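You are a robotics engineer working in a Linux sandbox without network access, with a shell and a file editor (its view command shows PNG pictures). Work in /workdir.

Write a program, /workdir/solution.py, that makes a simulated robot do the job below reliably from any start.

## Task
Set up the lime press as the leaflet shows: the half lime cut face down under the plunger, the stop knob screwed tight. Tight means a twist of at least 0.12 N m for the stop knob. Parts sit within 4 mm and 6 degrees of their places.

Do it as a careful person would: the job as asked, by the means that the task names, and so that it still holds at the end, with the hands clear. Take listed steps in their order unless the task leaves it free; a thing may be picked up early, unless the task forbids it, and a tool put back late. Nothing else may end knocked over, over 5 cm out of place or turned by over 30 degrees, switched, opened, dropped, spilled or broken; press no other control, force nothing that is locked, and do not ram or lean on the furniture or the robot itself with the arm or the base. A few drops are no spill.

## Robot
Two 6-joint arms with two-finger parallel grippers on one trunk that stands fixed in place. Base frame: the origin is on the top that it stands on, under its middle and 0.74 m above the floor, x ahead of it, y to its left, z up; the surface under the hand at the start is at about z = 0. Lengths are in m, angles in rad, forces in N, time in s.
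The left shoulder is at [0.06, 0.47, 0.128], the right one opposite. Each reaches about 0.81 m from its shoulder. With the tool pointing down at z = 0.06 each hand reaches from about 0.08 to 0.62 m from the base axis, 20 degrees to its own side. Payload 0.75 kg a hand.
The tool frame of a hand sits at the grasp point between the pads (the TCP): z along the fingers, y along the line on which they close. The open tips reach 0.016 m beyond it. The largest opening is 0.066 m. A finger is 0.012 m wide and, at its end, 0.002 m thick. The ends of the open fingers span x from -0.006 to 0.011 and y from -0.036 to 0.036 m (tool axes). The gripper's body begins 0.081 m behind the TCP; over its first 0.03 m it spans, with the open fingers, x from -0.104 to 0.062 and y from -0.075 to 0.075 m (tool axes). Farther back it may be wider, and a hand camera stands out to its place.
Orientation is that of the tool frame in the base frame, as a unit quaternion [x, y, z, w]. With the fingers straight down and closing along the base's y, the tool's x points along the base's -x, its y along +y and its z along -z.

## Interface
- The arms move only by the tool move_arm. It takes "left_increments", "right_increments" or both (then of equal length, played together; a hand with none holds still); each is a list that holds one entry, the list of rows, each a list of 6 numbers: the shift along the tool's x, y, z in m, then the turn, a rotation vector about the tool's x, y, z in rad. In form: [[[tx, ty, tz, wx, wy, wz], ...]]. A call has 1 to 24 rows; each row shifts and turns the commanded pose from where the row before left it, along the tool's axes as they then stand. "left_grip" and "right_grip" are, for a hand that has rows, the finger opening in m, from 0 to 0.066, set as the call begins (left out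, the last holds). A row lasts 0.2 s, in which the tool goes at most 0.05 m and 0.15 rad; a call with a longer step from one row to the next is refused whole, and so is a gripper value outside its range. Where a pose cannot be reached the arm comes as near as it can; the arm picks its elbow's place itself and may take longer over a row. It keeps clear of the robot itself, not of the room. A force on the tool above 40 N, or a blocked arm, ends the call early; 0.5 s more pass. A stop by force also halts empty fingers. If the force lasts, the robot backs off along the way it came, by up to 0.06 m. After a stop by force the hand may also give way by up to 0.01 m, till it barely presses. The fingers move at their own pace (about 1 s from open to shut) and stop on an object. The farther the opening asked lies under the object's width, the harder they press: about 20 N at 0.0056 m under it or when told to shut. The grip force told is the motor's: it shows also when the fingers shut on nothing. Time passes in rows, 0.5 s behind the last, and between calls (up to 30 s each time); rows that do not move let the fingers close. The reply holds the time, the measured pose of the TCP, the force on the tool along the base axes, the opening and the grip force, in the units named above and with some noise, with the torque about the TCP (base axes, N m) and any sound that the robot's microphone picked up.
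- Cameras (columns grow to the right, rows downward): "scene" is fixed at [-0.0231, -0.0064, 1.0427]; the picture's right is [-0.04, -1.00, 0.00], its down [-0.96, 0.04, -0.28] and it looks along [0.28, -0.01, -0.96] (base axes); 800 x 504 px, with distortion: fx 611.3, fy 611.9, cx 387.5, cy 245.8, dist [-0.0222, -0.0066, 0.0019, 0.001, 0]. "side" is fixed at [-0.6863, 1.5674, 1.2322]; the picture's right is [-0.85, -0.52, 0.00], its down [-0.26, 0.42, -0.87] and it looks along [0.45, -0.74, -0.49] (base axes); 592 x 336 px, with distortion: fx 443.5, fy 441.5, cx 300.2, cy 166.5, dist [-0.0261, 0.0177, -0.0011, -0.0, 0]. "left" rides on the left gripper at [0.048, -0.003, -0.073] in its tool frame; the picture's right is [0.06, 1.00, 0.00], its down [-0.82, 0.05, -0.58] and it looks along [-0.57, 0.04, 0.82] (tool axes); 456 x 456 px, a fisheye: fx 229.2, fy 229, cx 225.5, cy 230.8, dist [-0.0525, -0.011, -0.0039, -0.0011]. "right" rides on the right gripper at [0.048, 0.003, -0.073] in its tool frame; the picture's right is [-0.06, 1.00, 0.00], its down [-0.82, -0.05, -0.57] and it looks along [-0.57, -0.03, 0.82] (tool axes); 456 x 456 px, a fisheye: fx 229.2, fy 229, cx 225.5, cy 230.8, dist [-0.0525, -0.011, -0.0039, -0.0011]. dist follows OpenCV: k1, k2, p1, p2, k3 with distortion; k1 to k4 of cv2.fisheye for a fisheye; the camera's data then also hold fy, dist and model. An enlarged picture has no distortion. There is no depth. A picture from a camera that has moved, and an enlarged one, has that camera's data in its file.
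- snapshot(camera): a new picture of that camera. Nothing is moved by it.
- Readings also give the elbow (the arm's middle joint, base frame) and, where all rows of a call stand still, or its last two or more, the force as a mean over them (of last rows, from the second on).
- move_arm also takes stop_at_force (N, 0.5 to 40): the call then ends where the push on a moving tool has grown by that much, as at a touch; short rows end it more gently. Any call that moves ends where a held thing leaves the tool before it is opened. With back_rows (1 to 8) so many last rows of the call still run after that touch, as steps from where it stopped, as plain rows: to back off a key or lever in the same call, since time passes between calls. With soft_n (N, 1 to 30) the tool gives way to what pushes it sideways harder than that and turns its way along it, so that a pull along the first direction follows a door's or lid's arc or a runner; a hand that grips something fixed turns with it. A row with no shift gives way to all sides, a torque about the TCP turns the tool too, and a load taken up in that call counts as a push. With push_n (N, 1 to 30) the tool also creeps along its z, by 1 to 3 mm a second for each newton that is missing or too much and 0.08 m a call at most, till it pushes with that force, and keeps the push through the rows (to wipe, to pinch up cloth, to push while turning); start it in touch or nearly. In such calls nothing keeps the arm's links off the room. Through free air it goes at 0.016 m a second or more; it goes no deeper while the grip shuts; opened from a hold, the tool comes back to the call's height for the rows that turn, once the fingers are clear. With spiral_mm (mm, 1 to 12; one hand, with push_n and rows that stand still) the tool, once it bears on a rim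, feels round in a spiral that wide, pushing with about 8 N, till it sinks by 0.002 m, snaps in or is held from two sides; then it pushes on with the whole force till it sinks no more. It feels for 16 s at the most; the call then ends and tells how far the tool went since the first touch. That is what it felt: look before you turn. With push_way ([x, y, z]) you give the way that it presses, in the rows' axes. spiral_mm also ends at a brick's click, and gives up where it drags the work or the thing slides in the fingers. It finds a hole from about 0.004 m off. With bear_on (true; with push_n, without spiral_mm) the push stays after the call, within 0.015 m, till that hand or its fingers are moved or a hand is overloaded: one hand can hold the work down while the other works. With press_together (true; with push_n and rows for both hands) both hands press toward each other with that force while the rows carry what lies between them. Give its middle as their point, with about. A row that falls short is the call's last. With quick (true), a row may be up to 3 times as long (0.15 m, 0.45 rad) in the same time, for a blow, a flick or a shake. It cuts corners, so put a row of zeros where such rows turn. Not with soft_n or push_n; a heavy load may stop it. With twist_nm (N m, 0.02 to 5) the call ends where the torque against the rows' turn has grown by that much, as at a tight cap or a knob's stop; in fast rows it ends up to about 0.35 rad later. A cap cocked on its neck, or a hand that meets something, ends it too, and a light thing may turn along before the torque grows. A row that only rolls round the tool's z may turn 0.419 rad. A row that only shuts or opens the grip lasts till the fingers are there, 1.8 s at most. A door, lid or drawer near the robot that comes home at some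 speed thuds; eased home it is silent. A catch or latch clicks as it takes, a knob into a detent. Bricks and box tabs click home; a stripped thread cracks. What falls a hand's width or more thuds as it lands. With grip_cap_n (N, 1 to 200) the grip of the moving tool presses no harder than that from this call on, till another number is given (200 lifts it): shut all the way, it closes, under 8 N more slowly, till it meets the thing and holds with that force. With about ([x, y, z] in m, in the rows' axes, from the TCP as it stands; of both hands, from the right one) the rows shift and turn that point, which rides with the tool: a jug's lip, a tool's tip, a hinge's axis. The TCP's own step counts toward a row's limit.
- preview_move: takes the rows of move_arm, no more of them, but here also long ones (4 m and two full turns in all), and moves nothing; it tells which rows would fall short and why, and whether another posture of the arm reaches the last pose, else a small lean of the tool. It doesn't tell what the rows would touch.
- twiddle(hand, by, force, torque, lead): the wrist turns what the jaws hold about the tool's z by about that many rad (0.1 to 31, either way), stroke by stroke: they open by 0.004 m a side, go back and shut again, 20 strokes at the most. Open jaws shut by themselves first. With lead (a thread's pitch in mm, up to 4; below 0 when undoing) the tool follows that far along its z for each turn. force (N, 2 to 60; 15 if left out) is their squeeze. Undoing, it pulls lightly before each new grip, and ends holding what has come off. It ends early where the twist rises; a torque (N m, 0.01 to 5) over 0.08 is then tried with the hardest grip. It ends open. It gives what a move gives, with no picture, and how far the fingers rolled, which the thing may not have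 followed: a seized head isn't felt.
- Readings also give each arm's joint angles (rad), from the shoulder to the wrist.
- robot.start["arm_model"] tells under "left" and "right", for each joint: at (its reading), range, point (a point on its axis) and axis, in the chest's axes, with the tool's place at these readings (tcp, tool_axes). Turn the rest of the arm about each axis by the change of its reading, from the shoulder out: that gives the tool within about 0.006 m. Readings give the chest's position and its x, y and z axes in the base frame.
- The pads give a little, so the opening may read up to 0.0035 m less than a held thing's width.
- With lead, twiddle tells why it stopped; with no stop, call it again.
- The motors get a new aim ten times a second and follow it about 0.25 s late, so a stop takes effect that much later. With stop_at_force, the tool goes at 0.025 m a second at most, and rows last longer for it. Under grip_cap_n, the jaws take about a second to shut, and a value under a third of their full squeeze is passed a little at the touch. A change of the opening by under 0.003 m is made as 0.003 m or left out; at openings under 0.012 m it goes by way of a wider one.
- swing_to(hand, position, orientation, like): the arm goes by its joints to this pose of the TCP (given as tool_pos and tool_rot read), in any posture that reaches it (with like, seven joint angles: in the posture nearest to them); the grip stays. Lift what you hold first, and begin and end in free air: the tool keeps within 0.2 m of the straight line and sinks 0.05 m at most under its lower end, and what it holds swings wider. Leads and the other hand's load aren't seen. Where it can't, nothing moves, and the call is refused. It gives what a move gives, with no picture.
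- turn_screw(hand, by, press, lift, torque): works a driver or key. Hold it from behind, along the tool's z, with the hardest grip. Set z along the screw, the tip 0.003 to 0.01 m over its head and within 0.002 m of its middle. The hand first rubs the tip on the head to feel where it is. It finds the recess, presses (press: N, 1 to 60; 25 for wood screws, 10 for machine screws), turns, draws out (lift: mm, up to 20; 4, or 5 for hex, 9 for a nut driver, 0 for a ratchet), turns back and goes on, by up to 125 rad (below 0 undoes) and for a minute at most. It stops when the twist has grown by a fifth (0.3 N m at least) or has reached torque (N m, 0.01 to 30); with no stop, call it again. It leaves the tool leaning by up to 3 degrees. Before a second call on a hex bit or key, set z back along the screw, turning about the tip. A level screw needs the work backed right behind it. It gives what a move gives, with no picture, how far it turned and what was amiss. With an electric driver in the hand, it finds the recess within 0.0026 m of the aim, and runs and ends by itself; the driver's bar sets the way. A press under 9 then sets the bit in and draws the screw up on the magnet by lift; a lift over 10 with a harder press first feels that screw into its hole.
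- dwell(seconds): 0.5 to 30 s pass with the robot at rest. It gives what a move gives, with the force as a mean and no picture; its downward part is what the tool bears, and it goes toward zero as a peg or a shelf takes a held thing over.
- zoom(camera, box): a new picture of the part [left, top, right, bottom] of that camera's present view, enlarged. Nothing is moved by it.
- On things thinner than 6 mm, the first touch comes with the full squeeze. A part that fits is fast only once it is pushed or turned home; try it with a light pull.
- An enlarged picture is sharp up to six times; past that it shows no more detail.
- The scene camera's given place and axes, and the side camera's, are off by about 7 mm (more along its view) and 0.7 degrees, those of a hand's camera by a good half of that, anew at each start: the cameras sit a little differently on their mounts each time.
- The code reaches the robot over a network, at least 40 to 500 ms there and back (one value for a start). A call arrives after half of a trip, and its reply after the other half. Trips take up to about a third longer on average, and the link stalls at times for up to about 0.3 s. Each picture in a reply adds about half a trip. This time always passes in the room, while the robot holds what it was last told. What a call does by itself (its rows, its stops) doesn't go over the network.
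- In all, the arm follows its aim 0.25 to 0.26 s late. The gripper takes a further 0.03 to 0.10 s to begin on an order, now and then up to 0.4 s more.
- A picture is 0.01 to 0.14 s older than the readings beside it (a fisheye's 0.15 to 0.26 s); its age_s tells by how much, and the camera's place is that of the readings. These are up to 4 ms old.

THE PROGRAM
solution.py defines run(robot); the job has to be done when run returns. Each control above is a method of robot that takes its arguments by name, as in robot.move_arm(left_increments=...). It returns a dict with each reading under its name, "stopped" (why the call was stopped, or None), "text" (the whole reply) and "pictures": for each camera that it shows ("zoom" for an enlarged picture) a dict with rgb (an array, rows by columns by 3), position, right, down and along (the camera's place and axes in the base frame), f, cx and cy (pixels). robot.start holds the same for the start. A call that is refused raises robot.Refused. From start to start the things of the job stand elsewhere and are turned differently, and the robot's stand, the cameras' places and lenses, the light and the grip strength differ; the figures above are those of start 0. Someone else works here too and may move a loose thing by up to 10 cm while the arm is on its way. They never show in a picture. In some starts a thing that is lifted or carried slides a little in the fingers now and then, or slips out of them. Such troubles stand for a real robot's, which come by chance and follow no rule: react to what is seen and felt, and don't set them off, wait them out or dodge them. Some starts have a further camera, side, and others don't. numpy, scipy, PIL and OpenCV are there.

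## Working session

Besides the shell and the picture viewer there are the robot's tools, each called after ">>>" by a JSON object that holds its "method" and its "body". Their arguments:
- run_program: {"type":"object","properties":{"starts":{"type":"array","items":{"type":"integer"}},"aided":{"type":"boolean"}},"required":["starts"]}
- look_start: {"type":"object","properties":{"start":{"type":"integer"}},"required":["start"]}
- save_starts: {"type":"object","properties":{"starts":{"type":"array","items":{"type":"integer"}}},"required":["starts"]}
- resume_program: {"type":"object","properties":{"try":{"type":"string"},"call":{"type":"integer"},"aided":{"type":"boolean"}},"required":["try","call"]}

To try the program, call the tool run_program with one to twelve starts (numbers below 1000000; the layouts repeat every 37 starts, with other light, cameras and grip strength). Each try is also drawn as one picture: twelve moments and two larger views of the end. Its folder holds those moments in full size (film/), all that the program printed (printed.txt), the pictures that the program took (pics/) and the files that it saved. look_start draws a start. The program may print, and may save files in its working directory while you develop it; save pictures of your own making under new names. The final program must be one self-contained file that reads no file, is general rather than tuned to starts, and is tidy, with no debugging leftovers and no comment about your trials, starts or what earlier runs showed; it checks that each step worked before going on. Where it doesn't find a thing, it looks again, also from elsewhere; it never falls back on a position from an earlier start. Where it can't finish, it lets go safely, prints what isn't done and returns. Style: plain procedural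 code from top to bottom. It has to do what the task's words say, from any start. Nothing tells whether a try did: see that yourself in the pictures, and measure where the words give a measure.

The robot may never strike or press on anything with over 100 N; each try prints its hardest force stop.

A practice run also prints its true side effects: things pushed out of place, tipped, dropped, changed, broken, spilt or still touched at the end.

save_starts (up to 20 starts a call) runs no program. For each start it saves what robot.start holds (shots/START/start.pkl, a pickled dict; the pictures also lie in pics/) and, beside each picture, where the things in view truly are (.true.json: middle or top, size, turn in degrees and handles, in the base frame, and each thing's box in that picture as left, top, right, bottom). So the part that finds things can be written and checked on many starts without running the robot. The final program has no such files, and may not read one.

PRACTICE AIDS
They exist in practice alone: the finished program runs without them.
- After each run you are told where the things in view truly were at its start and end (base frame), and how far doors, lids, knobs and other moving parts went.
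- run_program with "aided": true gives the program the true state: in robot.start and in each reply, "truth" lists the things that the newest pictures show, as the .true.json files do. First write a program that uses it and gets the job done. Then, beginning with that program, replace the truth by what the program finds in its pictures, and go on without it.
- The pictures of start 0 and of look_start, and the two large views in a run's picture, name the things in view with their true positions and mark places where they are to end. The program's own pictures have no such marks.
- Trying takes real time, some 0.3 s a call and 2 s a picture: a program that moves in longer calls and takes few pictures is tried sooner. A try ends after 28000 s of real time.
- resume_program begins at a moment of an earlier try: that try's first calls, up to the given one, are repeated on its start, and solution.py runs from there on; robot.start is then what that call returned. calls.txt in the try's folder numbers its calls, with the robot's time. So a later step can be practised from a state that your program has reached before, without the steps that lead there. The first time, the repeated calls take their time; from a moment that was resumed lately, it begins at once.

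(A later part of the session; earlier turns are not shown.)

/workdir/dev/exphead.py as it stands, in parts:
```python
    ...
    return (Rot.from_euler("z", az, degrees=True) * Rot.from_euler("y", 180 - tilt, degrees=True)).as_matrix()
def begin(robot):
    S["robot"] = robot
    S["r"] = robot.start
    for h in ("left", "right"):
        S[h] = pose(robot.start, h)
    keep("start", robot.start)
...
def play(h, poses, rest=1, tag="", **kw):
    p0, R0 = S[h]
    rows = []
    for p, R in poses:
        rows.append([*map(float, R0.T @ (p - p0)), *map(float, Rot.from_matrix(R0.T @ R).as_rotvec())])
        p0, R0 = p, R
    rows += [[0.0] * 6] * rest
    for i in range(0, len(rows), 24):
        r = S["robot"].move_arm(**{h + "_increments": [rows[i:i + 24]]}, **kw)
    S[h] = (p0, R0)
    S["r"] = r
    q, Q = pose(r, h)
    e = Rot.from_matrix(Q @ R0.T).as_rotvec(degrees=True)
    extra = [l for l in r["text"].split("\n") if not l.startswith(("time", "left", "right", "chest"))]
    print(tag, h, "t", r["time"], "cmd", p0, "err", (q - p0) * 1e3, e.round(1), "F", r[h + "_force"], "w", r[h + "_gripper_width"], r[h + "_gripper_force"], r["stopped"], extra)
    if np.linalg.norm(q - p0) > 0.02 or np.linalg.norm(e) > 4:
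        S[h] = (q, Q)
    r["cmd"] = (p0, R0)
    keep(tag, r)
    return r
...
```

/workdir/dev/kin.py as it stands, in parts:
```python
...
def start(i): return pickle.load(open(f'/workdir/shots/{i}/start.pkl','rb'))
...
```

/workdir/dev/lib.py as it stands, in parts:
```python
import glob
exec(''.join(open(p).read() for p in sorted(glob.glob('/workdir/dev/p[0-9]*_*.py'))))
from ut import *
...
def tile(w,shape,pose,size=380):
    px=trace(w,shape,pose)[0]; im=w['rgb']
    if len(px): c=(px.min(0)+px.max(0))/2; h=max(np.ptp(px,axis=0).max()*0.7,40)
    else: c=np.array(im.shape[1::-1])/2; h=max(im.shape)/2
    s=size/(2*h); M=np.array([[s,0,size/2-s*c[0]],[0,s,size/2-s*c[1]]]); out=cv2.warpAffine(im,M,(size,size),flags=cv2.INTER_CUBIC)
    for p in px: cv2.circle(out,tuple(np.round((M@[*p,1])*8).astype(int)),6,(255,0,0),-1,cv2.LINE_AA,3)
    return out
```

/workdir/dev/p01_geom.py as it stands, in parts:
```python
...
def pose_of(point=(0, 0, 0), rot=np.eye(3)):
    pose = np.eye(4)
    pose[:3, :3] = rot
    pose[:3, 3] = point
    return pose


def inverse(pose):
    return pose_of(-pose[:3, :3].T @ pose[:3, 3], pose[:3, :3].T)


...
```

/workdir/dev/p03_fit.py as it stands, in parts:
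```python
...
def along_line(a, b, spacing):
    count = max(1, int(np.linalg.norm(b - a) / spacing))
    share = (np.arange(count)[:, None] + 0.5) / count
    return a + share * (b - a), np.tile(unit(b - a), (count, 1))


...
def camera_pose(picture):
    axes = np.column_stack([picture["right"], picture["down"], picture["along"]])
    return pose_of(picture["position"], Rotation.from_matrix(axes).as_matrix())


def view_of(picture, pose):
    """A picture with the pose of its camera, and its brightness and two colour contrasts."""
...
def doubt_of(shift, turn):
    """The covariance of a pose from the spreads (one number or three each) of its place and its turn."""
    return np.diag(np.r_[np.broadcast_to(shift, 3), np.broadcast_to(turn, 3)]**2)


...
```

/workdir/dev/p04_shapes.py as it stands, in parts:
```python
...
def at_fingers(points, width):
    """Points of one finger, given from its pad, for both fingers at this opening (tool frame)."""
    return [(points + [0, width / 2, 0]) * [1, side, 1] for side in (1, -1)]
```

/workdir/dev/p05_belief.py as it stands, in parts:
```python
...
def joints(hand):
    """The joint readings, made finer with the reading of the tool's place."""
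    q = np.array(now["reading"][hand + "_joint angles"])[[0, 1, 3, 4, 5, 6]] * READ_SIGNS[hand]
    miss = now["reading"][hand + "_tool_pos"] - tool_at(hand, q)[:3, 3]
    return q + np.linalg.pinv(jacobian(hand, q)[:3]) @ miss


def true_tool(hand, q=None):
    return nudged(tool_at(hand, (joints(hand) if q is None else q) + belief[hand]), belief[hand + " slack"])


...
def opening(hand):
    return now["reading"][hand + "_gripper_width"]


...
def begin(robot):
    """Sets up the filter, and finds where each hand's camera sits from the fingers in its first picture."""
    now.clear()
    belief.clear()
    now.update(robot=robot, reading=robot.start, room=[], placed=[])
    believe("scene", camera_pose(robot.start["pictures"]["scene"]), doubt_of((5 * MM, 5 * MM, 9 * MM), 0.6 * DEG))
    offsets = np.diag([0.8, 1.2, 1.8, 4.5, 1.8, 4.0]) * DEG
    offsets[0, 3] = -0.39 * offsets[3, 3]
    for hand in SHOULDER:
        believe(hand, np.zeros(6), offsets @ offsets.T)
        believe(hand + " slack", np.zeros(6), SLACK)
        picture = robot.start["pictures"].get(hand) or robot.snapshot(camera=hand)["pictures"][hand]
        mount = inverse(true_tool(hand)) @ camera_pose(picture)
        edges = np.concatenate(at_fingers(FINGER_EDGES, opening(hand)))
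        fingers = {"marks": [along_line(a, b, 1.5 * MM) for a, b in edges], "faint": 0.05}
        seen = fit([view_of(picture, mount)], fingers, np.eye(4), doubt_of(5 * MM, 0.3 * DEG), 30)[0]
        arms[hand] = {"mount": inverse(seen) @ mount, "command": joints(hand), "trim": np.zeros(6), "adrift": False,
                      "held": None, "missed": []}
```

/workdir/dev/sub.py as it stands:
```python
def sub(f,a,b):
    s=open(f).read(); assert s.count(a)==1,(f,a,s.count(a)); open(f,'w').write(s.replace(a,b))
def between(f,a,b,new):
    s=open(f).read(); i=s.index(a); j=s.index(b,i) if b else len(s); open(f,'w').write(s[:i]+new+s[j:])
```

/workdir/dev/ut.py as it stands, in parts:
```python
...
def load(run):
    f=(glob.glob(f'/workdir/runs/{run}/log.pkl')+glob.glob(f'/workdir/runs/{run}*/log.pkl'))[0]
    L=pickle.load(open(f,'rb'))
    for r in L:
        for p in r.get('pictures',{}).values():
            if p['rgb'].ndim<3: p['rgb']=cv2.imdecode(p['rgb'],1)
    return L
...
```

View /tmp/a.png

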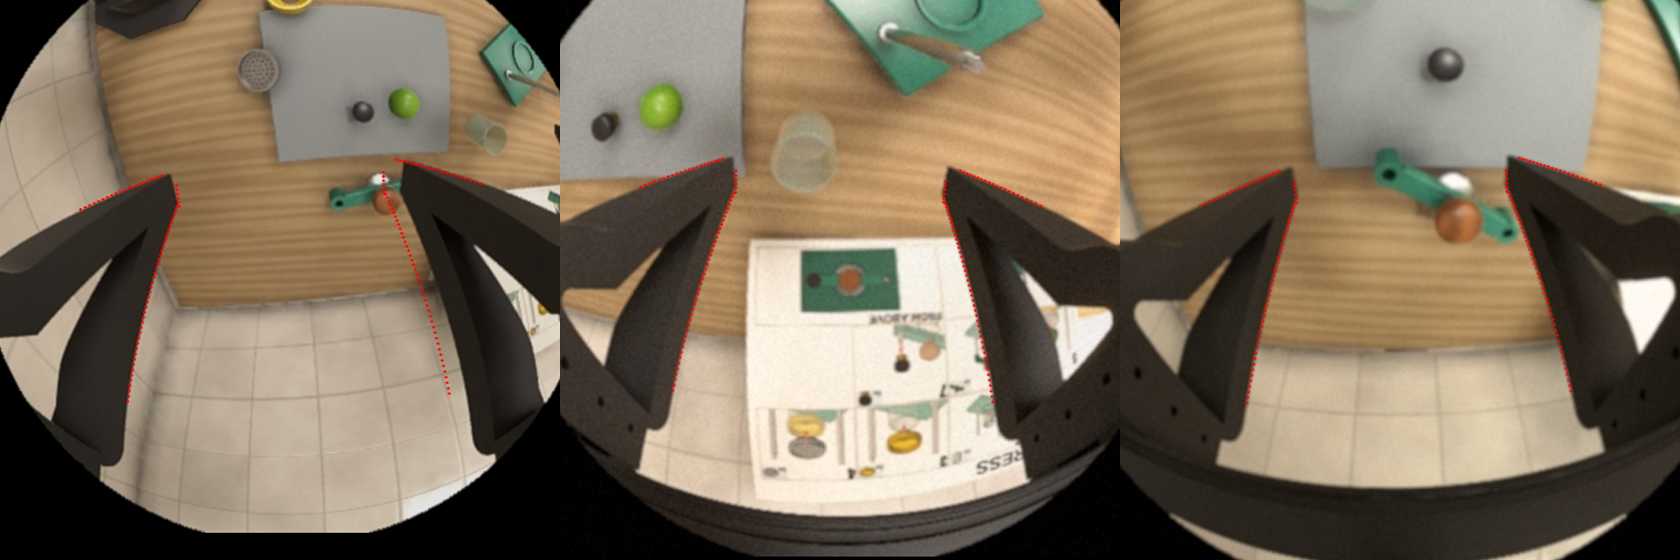

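```bash
cd /workdir/dev; grep -ln "def begin" p*.py; python3 - <<'EOF'
from sub import *
import glob
f=[p for p in glob.glob('p[0-9]*_*.py') if 'def begin' in open(p).read()][0]
sub(f,'''def begin(robot):
    """Sets up the filter, and finds where each hand's camera sits from the fingers in its first picture."""
''','''def camera_mount(hand, picture):
    """Where a hand's camera truly sits in the tool frame, from the fingers in its picture."""
    view = view_of(picture, inverse(true_tool(hand)) @ camera_pose(picture))
    edges = np.concatenate(at_fingers(FINGER_EDGES, opening(hand)))
    fingers = {"marks": [along_line(a, b, 1.5 * MM) for a, b in edges], "faint": 0.05}
    fits = [fit([view], fingers, pose_of(depth * view["pose"][:3, 2]), doubt_of(5 * MM, 0.3 * DEG), 18)
            for depth in np.arange(-18, 19, 6) * MM]
    return inverse(max(fits, key=lambda found: found[1])[0]) @ view["pose"]


def begin(robot):
    """Sets up the filter and the state of the arms."""
''')
between(f,'        mount = inverse(true_tool(hand)) @ camera_pose(picture)',None,'''        arms[hand] = {"mount": camera_mount(hand, picture), "command": joints(hand), "trim": np.zeros(6),
                      "adrift": False, "held": None, "missed": []}
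''')
EOF
cat > m2.py <<'EOF'
from lib import *
import os,sys,time
out=[]; t0=time.time()
for s in sorted(map(int,os.listdir('/workdir/shots'))):
    if s<int(sys.argv[1]): continue
    try: S=pickle.load(open(f'/workdir/shots/{s}/start.pkl','rb'))
    except Exception: continue
    now['reading']=S
    for hand in SHOULDER:
        belief[hand]=np.zeros(6); belief[hand+' slack']=np.zeros(6)
        picture=S['pictures'][hand]
        nominal=inverse(true_tool(hand))@camera_pose(picture)
        mount=camera_mount(hand,picture)
        edges=np.concatenate(at_fingers(FINGER_EDGES,opening(hand)))
        fingers={"marks":[along_line(a,b,1.5*MM) for a,b in edges],"faint":0.05}
        v=view_of(picture,mount)
        sh=fit([v],fingers,np.eye(4),doubt_of(0.1*MM,0.01*DEG))[1]
        out.append((s,hand,*((nominal@inverse(mount))[:3,3]/MM),sh))
        if s in (526,213,248): cv2.imwrite(f'/tmp/m_{s}_{hand}.png',tile(v,fingers,np.eye(4),500)[...,::-1])
A=np.array([o[2:] for o in out]); print(len(A),'mean',A.mean(0),'sd',A.std(0),'min share %.2f'%A[:,3].min(),'s each %.2f'%((time.time()-t0)/len(A)))
for o in out:
    if np.linalg.norm(o[2:5])>12 or o[5]<0.88: print(o[0],o[1],np.array(o[2:5]),'%.2f'%o[5])
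EOF
python3 m2.py 0; tail -32 $(grep -l "def begin" p[0-9]*_*.py)
```

```text
p05_belief.py
206 mean [ 0.2  0.4 -0.8  1. ] sd [3.7 2.4 4.3 0. ] min share 0.88 s each 0.49
0 left [ 8.6 -1.1 -8.9] 0.94
1 right [ 9.6 -2.9 -8.6] 0.95
20 left [-1.7  1.1 -5.5] 0.88
206 left [-6.   2.1 11.7] 0.98
213 right [ 12.6   1.  -12.5] 0.92
224 left [ 9.2 -0.7 -8.6] 0.92
248 left [10.3  1.3 -8. ] 0.92
526 right [  9.4   1.2 -13.8] 0.96
    if camera == "scene":
        links[:, block("scene")] = lever
    else:
        links[:, block(camera)] = lever @ jacobian(camera, joints(camera) + belief[camera])
        links[:, block(camera + " slack")] = lever
    return links


def camera_mount(hand, picture):
    """Where a hand's camera truly sits in the tool frame, from the fingers in its picture."""
    view = view_of(picture, inverse(true_tool(hand)) @ camera_pose(picture))
    edges = np.concatenate(at_fingers(FINGER_EDGES, opening(hand)))
    fingers = {"marks": [along_line(a, b, 1.5 * MM) for a, b in edges], "faint": 0.05}
    fits = [fit([view], fingers, pose_of(depth * view["pose"][:3, 2]), doubt_of(5 * MM, 0.3 * DEG), 18)
            for depth in np.arange(-18, 19, 6) * MM]
    return inverse(max(fits, key=lambda found: found[1])[0]) @ view["pose"]


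def begin(robot):
    """Sets up the filter and the state of the arms."""
    now.clear()
    belief.clear()
    now.update(robot=robot, reading=robot.start, room=[], placed=[])
    believe("scene", camera_pose(robot.start["pictures"]["scene"]), doubt_of((5 * MM, 5 * MM, 9 * MM), 0.6 * DEG))
    offsets = np.diag([0.8, 1.2, 1.8, 4.5, 1.8, 4.0]) * DEG
    offsets[0, 3] = -0.39 * offsets[3, 3]
    for hand in SHOULDER:
        believe(hand, np.zeros(6), offsets @ offsets.T)
        believe(hand + " slack", np.zeros(6), SLACK)
        picture = robot.start["pictures"].get(hand) or robot.snapshot(camera=hand)["pictures"][hand]
        arms[hand] = {"mount": camera_mount(hand, picture), "command": joints(hand), "trim": np.zeros(6),
                      "adrift": False, "held": None, "missed": []}
```

```bash
cd /workdir/dev; ./L 075_start535 0 84 | grep -vE "fit scene" | head -30; echo; ./L 075_start535 235 312 "."| grep -vE "fit .* board"; echo; ./L 075_start535 519 560; cat p09*.py p10*.py | head -330
```

```text
 8.2 c3 anchor left 
 13.7 c6 anchor 
 13.7 c8 find True 
 13.7 c15 find True (6s)
 58.2 c20 travel True miss [1.8 -0.4 3.1] [0.5 0.1 -0.3] at [228.4 -33.5 281. ] F [6.7, 13.2, 7.4] (5s)
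 58.2 #10 c21 fit base share 0.75 n 346 step [1.7 1.3 -0.6] [0.1 2.4 -0.5] | vs truth [0.6 -7.6 -1.2] tilt 2.4/0.0
 58.2 #11 c21 fit base share 0.76 n 346 step [0.1 0.1 1.1] [0. 0.2 0.1] | vs truth [2.1 -7.4 0.6] tilt 0.2/0.0
 63.9 c22 travel True miss [-1.4 0.1 1.8] [0.3 0.1 0.2] at [255.6 -11.3 191.3] F [0.5, 1.9, 3.5] 
 63.9 #13 c23 fit base share 0.60 n 384 step [-1.9 2.5 4.1] [0.3 0.2 0.8] | vs truth [0.9 -4.9 3.6] tilt 0.3/0.0
 76.6 c25 travel True miss [1.7 -0.4 1.9] [0.2 -0.5 -0.3] at [140.8 -6.2 214.7] F [1.8, 11.7, 4.4] 
 76.6 #15 c26 fit base share 0.74 n 411 step [1. 0.6 0.3] [-0.2 0.2 -0.3] | vs truth [4.9 -3. -0.2] tilt 0.3/0.0
 83.2 c27 travel True miss [0.6 0.9 0.2] [0. 0.1 0.2] at [179.2 -8.9 216.4] F [3.4, 9.5, 2.1] 
 83.2 #17 c28 fit base share 0.77 n 370 step [-0.6 0.7 0.1] [-0. 0.1 0. ] | vs truth [3.4 -2.1 -0.4] tilt 0.1/0.0
 83.2 c28 calibrate True offsets [1.4 -0.5 -0.3 -1.1 -2.6 2.4] (10s)
 83.2 #18 c29 fit base share 0.77 n 368 step [-0. 0.2 -0.2] [0. 0. -0.] | vs truth [3.9 -2.3 -0.7] tilt 0.0/0.0
 83.2 #19 c30 fit other share 0.22 n 72 step [-0.6 0.5 0.8] [-0. -0. -0.] 
 83.2 #20 c30 fit other share 0.68 n 43 step [-0.6 0.5 0.6] [-0. 0. -0.] 
 83.2 #21 c31 fit other share 0.75 n 66 step [-0.3 1.4 1.5] [-0.1 -0. 0. ] 
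 83.2 #22 c31 fit other share 0.66 n 45 step [0. -0.8 -1.2] [0. 0. 0.] 
 83.2 c31 face_threaded_post 
 83.2 c31 find True 
 83.2 CHECKPOINT glass 31
 83.2 c31 is_seated glass False miss [218.9 -233.5 -17.5] tilt 0.1 

 235.2 c87 glide True miss [0.1 -0.5 1.1] [-0.4 -0.1 -0.2] at [142.7 -262.8 33. ] F [0.8, 1.5, 4.3] 
 235.2 c87 settle True miss [0.1 -0.5 1.1] [-0.4 -0.1 -0.2] at [142.7 -262.8 33. ] F [0.8, 1.5, 4.3] 
 239.4 c89 set_fingers 0.0 -> 57.2 F 7.6 
 242.1 c90 glide True miss [-0. -0.1 1.2] [0.2 -0. -0. ] at [142.8 -262.6 66.8] F [-0.7, -0.5, -5.3] 
 242.1 #51 c91 fit strainer share 0.67 n 237 step [-0.7 2.2 0.6] [0.9 0.3 0.1] | vs truth [10.5 3.1 0.4] tilt 0.8/0.0
 242.1 c91 look_at_held True tip in part [1.5 -4.8 11.8] tilt 45.6 roll -0.0 
 242.1 c91 pick strainer True 
 260.3 c94 travel False miss [-42.5 4.3 -15.1] [-2.2 0.4 4.3] at [215.8 57.5 146.1] F [13.8, 14.2, 17.1] 
 260.3 c94 bring strainer 
 261.9 c95 anchor 
 299.8 c101 travel True miss [-0.1 2.5 2.5] [0.3 -0.2 0.2] at [395.5 -174.2 54.8] F [-11.5, -5.8, 1.1] (7s)
 299.8 #52 c102 fit strainer share 0.63 n 237 step [-0.1 0.2 -0. ] [0.5 0.4 0. ] | vs truth [11. 4.5 1.5] tilt 0.6/2.0
 299.8 #53 c102 fit strainer share 0.64 n 236 step [-0. 0.2 -0. ] [0.4 0.4 0. ] | vs truth [11.1 4.5 1.6] tilt 0.6/2.0
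 299.8 c102 look_at_held True tip in part [1.6 -4.8 11.8] tilt 45.1 roll 0.3 
 304.3 c103 glide True miss [1.1 -1.1 -0.5] [-0. 0. -0.5] at [394.3 -170.6 23.3] F [-1.4, -1.0, 7.4] 
 304.3 c103 lower True miss [1.1 -1.1 -1. ] at [394.3 -170.6 23.3] 
 306.2 c104 set_fingers 66.0 -> 65.7 F 0.4 
 308.9 c105 glide True miss [0.3 0.6 2.6] [0.1 -0.1 -0.1] at [394.8 -170.9 52. ] F [0.0, -0.1, -5.6] 
 308.9 c105 let_go 
 308.9 c105 put_down (7s)
 308.9 c105 set_in_place strainer False (11s)

 519.5 c157 let_go 
 519.5 #75 c158 fit base share 0.84 n 328 step [-0.4 -0.5 0.3] [-0.1 -0. -0.1] | vs truth [7.8 1.9 -0.3] tilt 0.1/0.0
 519.5 #76 c158 fit strainer share 0.88 n 209 step [0.4 -0.1 -0.7] [-0.2 -0.3 0.1] | vs truth [7.6 2.1 -0.5] tilt 0.3/0.0
 519.5 c158 see_in_place strainer True 
 519.5 c158 is_seated strainer True miss [0.4 -0.2 -0.6] tilt 0.3 
 519.5 c158 set_in_place strainer True (7s)
 519.5 CHECKPOINT lime 158
 519.5 c158 is_seated lime False miss [135.1 -64.2 -98.9] tilt 0.0 
 522.1 c159 set_fingers 65.0 -> 65.9 F 0.1 
 522.1 c159 best_grip lime cost 4.09 tilt 0 az -162 
 533.9 c161 travel True miss [-0.9 -0.4 1. ] [0.2 0.2 0.3] at [313.2 2.2 108.5] F [8.9, 16.3, 2.2] 
 533.9 #78 c162 fit lime share 0.96 n 38 step [-1.9 0.7 -0.2] [-0.1 -0. 0. ] | vs truth [8.3 3.4 -0.7] tilt 0.1/0.0
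 533.9 #79 c163 fit lime share 0.90 n 137 step [0.1 -0.5 1.3] [-0.6 0.6 -0. ] | vs truth [8.7 3.1 0.8] tilt 0.8/0.0
 533.9 c163 best_grip lime cost 3.92 tilt 0 az -162 
 539.6 c164 travel True miss [2.3 -1.7 0.1] [-0. -0.1 -0.3] at [308.1 3.7 54.4] F [0.4, 2.3, 3.3] 
 539.6 #81 c165 fit lime share 0.07 n 53 step [1.4 -0.2 -0.1] [0. 0. 0.] | vs truth [-55.3 -50.3 -0.6] tilt 0.0/0.0
 539.6 c165 pick lime False (4s)
 539.6 c165 set_in_place lime False (4s)


# ---------------------------------------------------------------- getting about

LOOSE_THINGS = (np.eye(4), (0, 2000, 2000, 0, 65))
RISES = [rise * UP for rise in (0.02, 0.06, 0.11, 0.17)]
ASIDES = [rot_z(a) @ shift for a in np.arange(8) * np.pi / 4 for shift in ((0.06, 0, 0.005), (0.12, 0, 0.05))]


def anchor(hand):
    """Gives the arm its present pose outright, so that later rows start from a known command."""
    q = joints(hand) + np.mean(friction_band(hand, joints(hand)), axis=0)
    tool = tool_at(hand, q)
    try:
        now["reading"] = now["robot"].swing_to(
            hand=hand, position=tool[:3, 3].tolist(), orientation=Rotation.from_matrix(tool[:3, :3]).as_quat().tolist(),
            like=np.insert(q * READ_SIGNS[hand], 2, 0).tolist())
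        arms[hand].update(command=q, trim=np.zeros(6), adrift=False)
    except now["robot"].Refused:
        pass


def toil(hand, path, skin, things, least, budget=np.inf):
    """How long and how narrow a path is. The last solid only counts as narrow; the others must leave the least room."""
    total = 0.0
    for q in path:
        room = clearances(hand, q, skin, things)
        total += 1 + 10 * np.exp(-max(room.min(), 0) / (8 * MM))
        if total > budget or np.any((room < least)[:-1]):
            return np.inf
    return total


def ways_out(hand, tool, skin, things, wander):
    """Short ways from a pose, as joint readings with their toil: up, then aside, then so many in any direction."""
    first = joints_for(hand, tool)
    ways, dice = [(0.0, [first])], np.random.default_rng(0)

    def extend(cost, path, leg, margin):
        if joint_room(np.array(leg)).min() > min(0, joint_room(first).min() - 0.02):
            least = np.minimum(clearances(hand, path[-1], skin, things) - 1.5 * MM, margin)
            cost += 2 + toil(hand, leg, skin, things, least)
            ways.extend([(cost, path + leg + leg[-1:])] if cost < np.inf else [])

    for shifts, margin in ((RISES, 2 * MM), (ASIDES, 8 * MM)):
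        for cost, path in list(ways):
            start = true_tool(hand, path[-1])
            for shift in shifts:
                extend(cost, path, straight(hand, start, shifted(start, shift), 12 * MM), margin)
    for _ in range(wander):
        cost, path = ways[dice.integers(len(ways))]
        extend(cost, path, steps_between(hand, path[-1], path[-1] + dice.normal(0, 0.2, 6), 12 * MM), 10 * MM)
    return ways


def route(hand, goal, wander):
    """Joint readings that lead to the goal: out of this place, across, and in again. An empty hand keeps high."""
    held = arms[hand]["held"]
    skin, things = hand_skin(opening(hand), held), solids(also=[TABLE if held else LOOSE_THINGS])
    outs, backs = (ways_out(hand, end, skin, things, wander) for end in (true_tool(hand), goal))
    pairs = [(out_cost + back_cost, 0.3 * np.linalg.norm(out[-1] - back[-1]) / (18 * MM), out, back)
             for out_cost, out in outs for back_cost, back in backs]
    pairs.sort(key=lambda pair: pair[0] + pair[1])
    lowest, best = np.inf, None
    for count, (cost, length, out, back) in enumerate(pairs[:200] + pairs[200::len(pairs) // 400 + 1]):
        if cost + length > lowest or best and count > 120:
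            break
        across = steps_between(hand, out[-1], back[-1], 18 * MM)
        cost += toil(hand, across, skin, things, min(3 * len(across) - 3, 12) * MM, lowest - cost)
        if cost < lowest:
            lowest, best = cost, out[1:] + across + back[::-1][1:]
    return best


def travel(hand, goal):
    """Goes to a pose by a clear way, if there is one. Tells whether it got there."""
    if arms[hand]["adrift"] or np.abs(arms[hand]["trim"]).max() > 0.018:
        anchor(hand)
    path = route(hand, goal, 0) or route(hand, goal, 500)
    if path is not None and follow(hand, path):
        return True
    arms[hand]["missed"].append(joints_for(hand, goal))
    return False


def park(hand):
    """Takes the hand to its own side, where it hides nothing."""
    side = np.sign(SHOULDER[hand][1])
    goal = pose_of((0.3, 0.43 * side, 0.38), pointing(-15 * DEG * side, 12 * DEG))
    if "base" in belief:
        travel(hand, goal) or travel(hand, goal)
    else:
        tool = true_tool(hand)
        glide(hand, shifted(tool, max(0.29 - tool[2, 3], 0.01) * UP), 20 * MM)
        glide(hand, goal, 25 * MM)
    anchor(hand)


def lookout(hand, point, distance, side):
    """A comfortable pose from which the hand's camera sees a point from this far, and from so far to one side."""
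    skin, things = hand_skin(opening(hand), arms[hand]["held"]), solids()
    choices = []
    for turn in np.arange(-120, 121, 15) * DEG:
        for tilt in np.array([-15, 0, 15, 30]) * DEG:
            rot = pointing(heading(point - SHOULDER[hand]) + turn, tilt)
            sight = rot @ unit(np.array([-0.3, 0, 0.95]))
            tool = pose_of(point - distance * sight - rot @ arms[hand]["mount"][:3, 3], rot)
            cost = awkwardness(hand, [tool, shifted(tool, -0.02 * UP)], skin, things)
            choices.append((cost + 0.6 * abs(turn - side) + abs(tilt - 30 * DEG * abs(side)), tool))
    return min(choices, key=lambda choice: choice[0])[1]


# ---------------------------------------------------------------- the survey

def find(names, attempts=5, fallen=False):
    """Finds things anew: with the scene camera, then with the right hand's from several sides."""
    missing = list(names)
    for attempt in range(attempts):
        if not missing:
            break
        if attempt and "board" in belief:
            middle = belief["board"][:3, 3] + [0, (0, 0.12, -0.12, 0)[attempt - 1], 0]
            travel("right", lookout("right", middle, 0.36, (0, 0.5, -0.5, 1)[attempt - 1]))
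        view = take("right" if attempt else "scene")
        if not now["room"]:
            map_room(view)
        for name in missing:
            belief.pop(name, None)
        missing = [name for name in missing if not pick_out(view, name, fallen)]
    return not missing


def calibrate(hand):
    """Learns the arm's joint offsets from the base and the board, seen from three sides."""
    sure = 0
    for side in (0, 1, -1, 0.4, -0.4):
        travel(hand, lookout(hand, belief["base"][:3, 3] + 0.06 * UP, 0.26 if sure else 0.34, side))
        view = take(hand)
        for name in ("board", "base"):
            doubt = spread.copy()
            if look(view, name, 20 if sure else 60):
                if not sure:
                    spread[:] = doubt
                    look(view, name)
                sure += name == "base"
        if sure == 3:
            break
    return sure > 1


def face_threaded_post(hand):
    """Turns the base's frame so that its x points at the post with the thread."""
    lead = 0.0
    for side in (None, 0.8, -0.8, 0):
        if side is not None:
            travel(hand, lookout(hand, belief["base"][:3, 3] + 0.14 * UP, 0.22, side))
        view = take(hand)
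        look(view, "base")
        for end in (1, -1):
            top = belief["base"] @ pose_of((end * POST_X, 0, 0.1515))
            near = close_up(view, carry(top, 0.02 * UP), 0.04)
            threaded, plain = (support(near, tip, top, doubt_of(1.5 * MM, 0.5 * DEG), 24)[0] for tip in POST_TIPS)
            lead += end * (threaded - plain)
        if abs(lead) > 25:
            break
    if lead < 0:
        belief["base"] = belief["base"] @ pose_of(rot=rot_z(np.pi))
```

View /workdir/runs/074_start535/film.png

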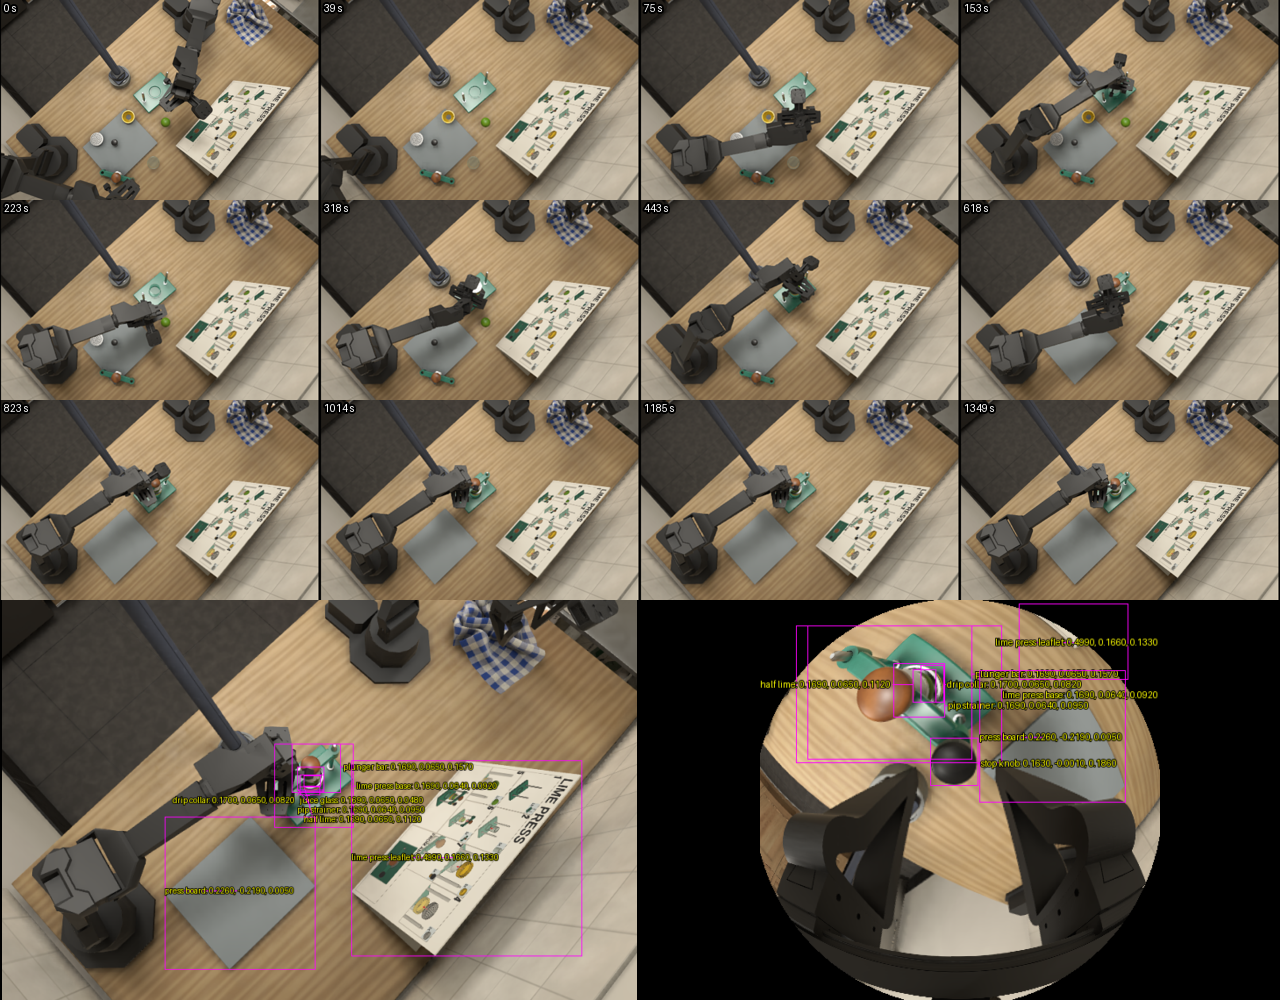

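```bash
cd /workdir; grep -n -B3 swing_to runs/074_start535/calls.txt | cut -d- -f2- | cut -d: -f2- | tr '\n' ';' | sed 's/move_arm/m/g'; echo; tail -12 runs/074_start535/calls.txt | tr '\n' ';'; echo; cat dev/p08*.py; ./dev/L 075_start535 207 262 | grep -v " fit "
```

```text
1 1.5 s m;2 7.0 s m;3 8.2 s swing_to;4 10.0 s m;5 12.6 s m;6 13.7 s swing_to;-;126 356.9 s m;127 357.3 s snapshot;128 359.6 s m;129 361.8 s swing_to;-;556 1321.1 s m;557 1323.3 s m;558 1325.0 s m;559 1326.2 s swing_to;560 1348.6 s swing_to;
549 1312.7 s move_arm;550 1313.8 s move_arm;551 1314.9 s move_arm;552 1316.0 s move_arm;553 1317.1 s move_arm;554 1318.2 s move_arm;555 1319.3 s move_arm;556 1321.1 s move_arm;557 1323.3 s move_arm;558 1325.0 s move_arm;559 1326.2 s swing_to;560 1348.6 s swing_to;


# ---------------------------------------------------------------- looking

LEAST_SHARE = {"base": 0.6, "board": 0.7, "glass": 0.45, "collar": 0.5, "strainer": 0.5, "lime": 0.5, "bar": 0.5,
               "knob": 0.5}


def take(camera, box=None):
    """A new picture, or an enlarged part of one, as a view."""
    if box is None:
        picture = now["robot"].snapshot(camera=camera)["pictures"][camera]
    else:
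        picture = now["robot"].zoom(camera=camera, box=box)["pictures"]["zoom"]
    view = dict(view_of(picture, true_camera(camera)), camera=camera)
    for finger in at_fingers(FINGER_HULL, opening(camera)) if camera in arms else ():
        cover(view, carry(true_tool(camera), finger))
    return view


def close_up(view, point, radius):
    """An enlarged picture of so much round a point of this view."""
    rows, cols = view["open"].shape
    half = np.clip(radius * view["f"] / np.linalg.norm(point - view["pose"][:3, 3]), rows / 12, rows / 4.6)
    half = np.array([half * cols / rows, half])
    middle = np.clip(project(view, point), half + 1, [cols, rows] - half - 2)
    return take(view["camera"], [int(v) for v in np.r_[middle - half, middle + half]])


def aim(view, name):
    """Brings a view up to what is now believed, ready for fitting this thing."""
    for hand, arm in arms.items():
        if arm["held"]:
            belief[arm["held"][0]] = true_tool(hand) @ arm["held"][1]
    view["pose"] = true_camera(view["camera"])
    view["blockers"] = [({"pieces": SHAPES["base"]["pieces"][1:]} if other == "base" else SHAPES[other], belief[other])
                        for other in SHAPES if other in belief and other not in (name, "board")
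                        and np.linalg.norm(gap(belief[other], belief[name])[:3]) < 0.28]


def look(view, name, tries=0):
    """Fits a thing where it should be in the view and, if it is there, learns from it."""
    aim(view, name)
    links = links_of(view["camera"], name)
    before = links @ spread @ links.T
    trust = np.linalg.inv(before)
    pose, share, information = fit([view], SHAPES[name], belief[name], before, tries)
    step = gap(pose, belief[name])
    if share < LEAST_SHARE[name] or step @ trust @ step > 60:
        return False
    sight = np.r_[pose[:3, 3] - view["pose"][:3, 3], 0, 0, 0] * (0.003 if name in ("base", "board") else 0.012)
    error = doubt_of(0.3 * MM, 0.25 * DEG) + np.outer(sight, sight)
    damping = np.linalg.inv(np.eye(6) + (information - trust) @ error)
    after = np.linalg.inv(trust + damping @ (information - trust))
    learn(links, after @ damping @ information @ step, before, (after + after.T) / 2)
    return True


def look_at_held(view, hand):
    """Measures how the held thing sits in the fingers. The lime's round outline says too little of its lean."""
    name, tool = arms[hand]["held"][0], true_tool(hand)
    aim(view, name)
    axes, best = np.kron(np.eye(2), tool[:3, :3]), LEAST_SHARE[name]
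    axes[:3, 3:] = np.cross(belief[name][:3, 3] - carry(tool, 10 * MM * UP), np.eye(3)) @ tool[:3, :3]
    for slip, swing, tries in ((2, 4, 0), (6, 12, 30), (6, 35, 90)):
        turn = np.full(3, 0.3) if name == "lime" else np.array([2, swing, 2])
        doubt = doubt_of(np.array([slip, 1, slip]) * MM, turn * DEG)
        pose, share, _ = fit([view], SHAPES[name], belief[name], axes @ doubt @ axes.T, tries)
        if share > best:
            arms[hand]["held"], best = (name, inverse(tool) @ pose), share + 0.05
        if best > LEAST_SHARE[name] + (0.1 if tries else 0.2):
            break
    return best > LEAST_SHARE[name]


def is_tumbled(name):
    return belief[name][2, 2] < 0.75


def lowest_point(name, pose):
    downhill = -unit(UP - pose[:3, 2] * pose[2, 2])
    return min((carry(pose, piece["at"] + z * UP) + r * downhill
                for piece in SHAPES[name]["pieces"] for r, z in piece.get("corners", ())), key=lambda point: point[2])


def middle_of(name, pose):
    return carry(pose, max(body[4] for body in BODIES[name]) / 2 * MM * UP)


def resting(name, point, rot):
    """The pose of a part that is turned like this and lies on this point."""
    pose = pose_of(rot=rot)
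    return shifted(pose, point - np.r_[middle_of(name, pose)[:2], lowest_point(name, pose)[2]])


def ground_under(point):
    """The point on the table, the board or the base's plate under this one."""
    tops = [BODIES[top][0][4] * MM for top in ("board", "base")
            if footprint(belief[top], BODIES[top][0], point[:2]) < 0]
    return np.r_[point[:2], max(tops, default=0)]


def rest_on_top(name):
    """Takes in that a loose part rests on the board or the table, and flat unless it leans on an edge or has tumbled.
    The lean of the lime follows from how far it overhangs."""
    pose, lowest, board = belief[name], lowest_point(name, belief[name]), (belief["board"], BODIES["board"][0])
    edge = footprint(*board, pose[:2, 3])
    level, normal = 10 * MM * (edge < -5 * MM or edge < 5 * MM < lowest[2]), UP
    off = {top: footprint(belief[top], BODIES[top][0], carry(pose, skin_of(name))[:, :2]).min() > 3 * MM
           for top in ("board", "base")}
    if name == "lime" and -2 * MM < edge < 21 * MM:
        outward = unit(footprint(*board, pose[:2, 3] + np.eye(2) * MM) - edge)
        lean = np.arctan2(10 * MM, edge + 21 * MM)
        level, normal = 22.3 * MM * np.sin(lean), np.r_[outward * np.sin(lean), np.cos(lean)]
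    links = np.zeros((3, len(spread)))
    if off["base"] and (level or off["board"]) and pose[2, 2] > (0.8 if name == "lime" else 0.95):
        links[:, block(name)] = np.eye(6)[2:5]
        miss = np.r_[level - pose[2, 3], np.cross(pose[:3, 2], normal)[:2]]
        error = np.array([0.2 * MM, 0.2 * DEG, 0.2 * DEG])
    else:
        links[0, block(name)] = np.r_[UP, np.cross(lowest - pose[:3, 3], UP)]
        floor = ground_under(lowest)[2] if is_tumbled(name) or level else 0
        links, miss, error = links[:1], np.array([floor - lowest[2]]), np.array([0.5 * MM])
    if abs(miss[0]) < (12 if off["base"] else 6) * MM:
        before = links @ spread @ links.T
        after = np.linalg.inv(np.linalg.inv(before) + np.diag(error**-2))
        learn(links, after @ (miss / error**2), before, after)


def follow_base(view, play, tries=12):
    """Looks at the base, which may have been pushed by so much, and takes along what stands on it."""
    riders = {name: inverse(belief["base"]) @ belief[name] for name in now["placed"]}
    loosen("base", doubt_of((play, play, 0), (0, 0, 12 * play)))
    seen = look(view, "base", tries)
    for name, pose in riders.items():
        belief[name] = belief["base"] @ pose
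    return seen


def suppose(camera, name, pose, doubt):
    """Starts anew with a thing whose place on the table is known only as this camera sees it."""
    believe(name, pose, doubt)
    links = links_of(camera, name)
    links[:, block(name)] = 0
    tie(name, -np.diag([1, 1, 0, 0, 0, 1]) @ links)


# ---------------------------------------------------------------- finding things by colour

CELL = 2 * MM
GRID = np.stack(np.meshgrid(np.arange(-0.04, 0.8, CELL), np.arange(-0.76, 0.44, CELL), indexing="ij"), axis=-1)
WORKPLACE = (np.linalg.norm(GRID - SHOULDER["right"][:2], axis=-1) < 0.72) & (GRID[..., 0] < 0.63)
LYING = doubt_of((6 * MM, 6 * MM, 5 * MM), (12 * DEG, 12 * DEG, 6 * DEG))
ON_ITS_SIDE = doubt_of((6 * MM, 6 * MM, 3 * MM), (5 * DEG, 5 * DEG, 12 * DEG))


def from_above(view, height):
    """The view laid on the level at this height: green over red, green over blue and brightness, as logarithms
    from those of the wooden top, and where it shows anything."""
    pixels = project(view, np.dstack([GRID, np.full(GRID.shape[:2], height)]))
    shown = in_sight(view, pixels)
    flat = cv2.GaussianBlur(sampled(view["rgb"], pixels).astype(np.float32), (0, 0), 1)
    red, green, blue = np.log(flat + 8).transpose(2, 0, 1)
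    tones = np.array([green - red, green - blue, green])
    wood = shown & (tones[0] < np.percentile(tones[0][shown], 20) + 0.05)
    return *(tones - np.median(tones[:, wood], axis=1)[:, None, None]), shown


def footprint(pose, body, points):
    """How far points on the table lie outside an upright solid."""
    x, half_x, half_y, radius, _ = np.array(body) * MM
    offset = np.abs((points - pose[:2, 3]) @ rot_z(heading(pose[:3, 0]))[:2, :2] - [x, 0]) - [half_x, half_y]
    return np.linalg.norm(np.maximum(offset, 0), axis=-1) + np.minimum(offset.max(axis=-1), 0) - radius


def colour_match(view, name):
    """Where the view, seen from above, has the colour of this thing and shows no other known one."""
    level = {"board": 10, "base": 16, "glass": 35, "bar": 32}.get(name, 20) * MM
    green, yellow, bright, free = from_above(view, level)
    grey = (green > 0.08) & (green < 0.27) & (yellow < -0.1)
    board, tint = np.zeros_like(free), (0.19, -0.26, 0)
    if "board" in belief and name != "board":
        board = footprint(belief["board"], BODIES["board"][0], GRID) < 0
        if (board & free & grey).any():
            tint = [np.median(tone[board & free & grey]) for tone in (green, yellow, bright)]
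    glassy = cv2.GaussianBlur(np.clip(green - yellow * tint[0] / tint[1], -0.03, 0.08), (0, 0), 1.5)
    glassy -= np.clip(cv2.blur(np.minimum(glassy, 0.03), (61, 61)), 0, None)
    _, labels, stats, _ = cv2.connectedComponentsWithStats((bright < min(tint[2], 0) - 0.45).astype(np.uint8))
    match = {
        "board": grey & (np.abs(bright) < 0.27),
        "base": (green > 0.25) & (yellow < 0.2),
        "lime": (green > 0.2) & (yellow > 0.25),
        "collar": (green < 0.15) & (yellow > 0.25),
        "bar": (green > 0.3) & (yellow < 0.2) | (green < -0.13),
        "knob": (labels > 0) & (stats[labels, cv2.CC_STAT_AREA] * CELL**2 < 0.002),
        "strainer": (yellow < -0.1) & ((bright > -0.6) & (green < np.where(board, tint[0] - 0.03, 0.24))
                                       | (bright > np.where(board, tint[2] + 0.11, 0.2))),
        "glass": (bright > -0.4) & (glassy > 0.022) & (green < 0.36) & (yellow < 0.1),
    }[name] & free & WORKPLACE
    eye = view["pose"][:3, 3]
    grounds = ("board",) if name in ("bar", "glass", "strainer") else ("board", "base")
    others = [(belief[other], body) for other in BODIES if other in belief and other not in (name, *grounds)
              for body in BODIES[other]]
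    for pose, body in others + now["room"] + ROBOT:
        for height in (pose[2, 3], pose[2, 3] + min(body[4] * MM, 0.2)):
            match &= footprint(pose, body, eye[:2] + (GRID - eye[:2]) * (eye[2] - height) / (eye[2] - level)) > 3 * MM
    return match.astype(np.float32)


def spots(match, body):
    """The few poses on the table at which the match best fills a solid's footprint but not its surroundings."""
    reach = int((np.hypot(body[1], body[2]) + body[3] + 25) * MM / CELL)
    near = np.stack(np.indices((2 * reach + 1,) * 2), axis=-1) * CELL - reach * CELL
    turns = np.arange(0, 180, 4) * DEG if body[1] else [0]
    scores = []
    for turn in turns:
        outside = footprint(pose_of(rot=rot_z(turn)), body, near)
        core, ring = outside < 0, (outside > 10 * MM) & (outside < 24 * MM)
        scores.append(cv2.filter2D(match, -1, (core / core.sum() - 0.7 * ring / ring.sum()).astype(np.float32)))
    best, found = cv2.GaussianBlur(np.max(scores, axis=0), (0, 0), 2), []
    while len(found) < 3 and best.max() > 0.25:
        cell = np.unravel_index(np.argmax(best), best.shape)
        found.append(pose_of([*GRID[cell], 0], rot_z(turns[np.argmax([score[cell] for score in scores])])))
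        best[np.linalg.norm(GRID - GRID[cell], axis=-1) < max(reach * CELL, 35 * MM)] = 0
    return found


def make_out(view, name, spot):
    """Looks for a part that lies on a spot in any way: upright, upside down or on its side."""
    believe(name, spot, LYING)
    aim(view, name)
    ways, choices = [(0, 0, LYING), (np.pi, 0, LYING)], []
    for tilt in {"lime": (), "knob": (69, 93)}.get(name, (90,)):
        ways += [(tilt * DEG, turn, ON_ITS_SIDE) for turn in np.arange(12) * np.pi / 6]
    for tilt, turn, doubt in ways:
        guess = resting(name, spot[:3, 3], rot_z(heading(spot[:3, 0]) + turn) @ rot_x(tilt))
        choices.append(support(view, SHAPES[name], guess, doubt, 12 if doubt is ON_ITS_SIDE else 24))
    suppose(view["camera"], name, max(choices, key=lambda choice: choice[0])[1], LYING)
    if look(view, name):
        return True
    del belief[name]
    return False


def pick_out(view, name, fallen):
    """Looks for a thing all over a view, by its colour and then by its edges."""
    view["pose"] = true_camera(view["camera"])
    for spot in spots(colour_match(view, name), BODIES[name][0]):
        loose = name not in ("board", "base")
        if loose and "board" in belief:
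            edge = footprint(belief["board"], BODIES["board"][0], spot[:2, 3])
            spot[2, 3] = np.interp(edge, (-0.01, 0.03), (0.01, 0))
        suppose(view["camera"], name, spot, LYING if loose else ON_TABLE)
        size = np.abs(skin_of(name)).max()
        near = view if name == "board" else close_up(view, spot[:3, 3] + 0.02 * UP, 0.8 * size + 0.03)
        if not (make_out(near, name, spot) if fallen else look(near, name, 30)):
            continue
        if loose and "board" in belief and "base" in belief:
            rest_on_top(name)
        if not loose or -12 * MM < lowest_point(name, belief[name])[2] < (30 if fallen else 22) * MM:
            return True
    belief.pop(name, None)
    return False


def map_room(view):
    """Takes the wall where the wooden top ends on the right, and the leaflet, as solids to keep clear of."""
    green, yellow, bright, shown = from_above(view, 0)
    wood = (np.abs(green) < 0.035) & (np.abs(yellow) < 0.08) & (np.abs(bright) < 0.35) & shown
    wall = GRID[0, np.argmax(wood.sum(axis=0) > 60), 1]
    now["room"] = [(pose_of((0, wall - 0.5, 0)), (0, 2000, 500, 0, 1000))]
    paper = (bright > 0.2) & (yellow < -0.1) & shown & (GRID[..., 0] > 0.3) & (GRID[..., 1] > wall + 0.05)
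    paper = cv2.morphologyEx(paper.astype(np.uint8), cv2.MORPH_CLOSE, np.ones((5, 5)))
    count, labels, stats, _ = cv2.connectedComponentsWithStats(cv2.morphologyEx(paper, cv2.MORPH_OPEN, np.ones((7, 7))))
    if count > 1 and stats[1:, cv2.CC_STAT_AREA].max() * CELL**2 > 0.01:
        sheet = GRID[labels == 1 + np.argmax(stats[1:, cv2.CC_STAT_AREA])]
        front = sheet[:, 0].min()
        right = sheet[sheet[:, 0] < front + 0.05, 1].min()
        now["room"].append((pose_of((front + 0.2, right + 0.21, 0)), (0, 200, 215, 0, 270)))
 207.6 c77 let_go 
 207.6 c78 see_in_place collar True 
 207.6 c78 is_seated collar True miss [0.2 0.2 0.1] tilt 0.7 
 207.6 c78 set_in_place collar True (5s)
 207.6 CHECKPOINT strainer 78
 207.6 c78 is_seated strainer False miss [-31.3 -339. -75.7] tilt 0.1 
 210.4 c79 set_fingers 78.0 -> 65.9 F 0.1 
 210.4 c79 best_grip strainer cost 7.04 tilt 45 az -72 
 227.3 c82 travel True miss [-0.8 -1.6 -2. ] [-0.4 -0.3 -0.1] at [143.3 -263.7 71.1] F [2.3, 7.7, -1.9] 
 227.3 c83 best_grip strainer cost 6.91 tilt 45 az -72 
 230.5 c84 travel True miss [0.9 -0.4 -0.3] [-0.4 -0. -0.2] at [142.2 -262.6 69.4] F [-0.5, -6.0, 1.0] 
 230.5 c85 settle True miss [0.5 -0.6 -0.1] [-0.3 0. -0.2] at [142.2 -262.7 69.2] F [-0.5, -6.0, 1.0] 
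 235.2 c87 settle True miss [0.1 -0.5 1.1] [-0.4 -0.1 -0.2] at [142.7 -262.8 33. ] F [0.8, 1.5, 4.3] 
 239.4 c89 set_fingers 0.0 -> 57.2 F 7.6 
 242.1 c91 look_at_held True tip in part [1.5 -4.8 11.8] tilt 45.6 roll -0.0 
 242.1 c91 pick strainer True 
 260.3 c94 travel False miss [-42.5 4.3 -15.1] [-2.2 0.4 4.3] at [215.8 57.5 146.1] F [13.8, 14.2, 17.1] 
 260.3 c94 bring strainer 
 261.9 c95 anchor 
```

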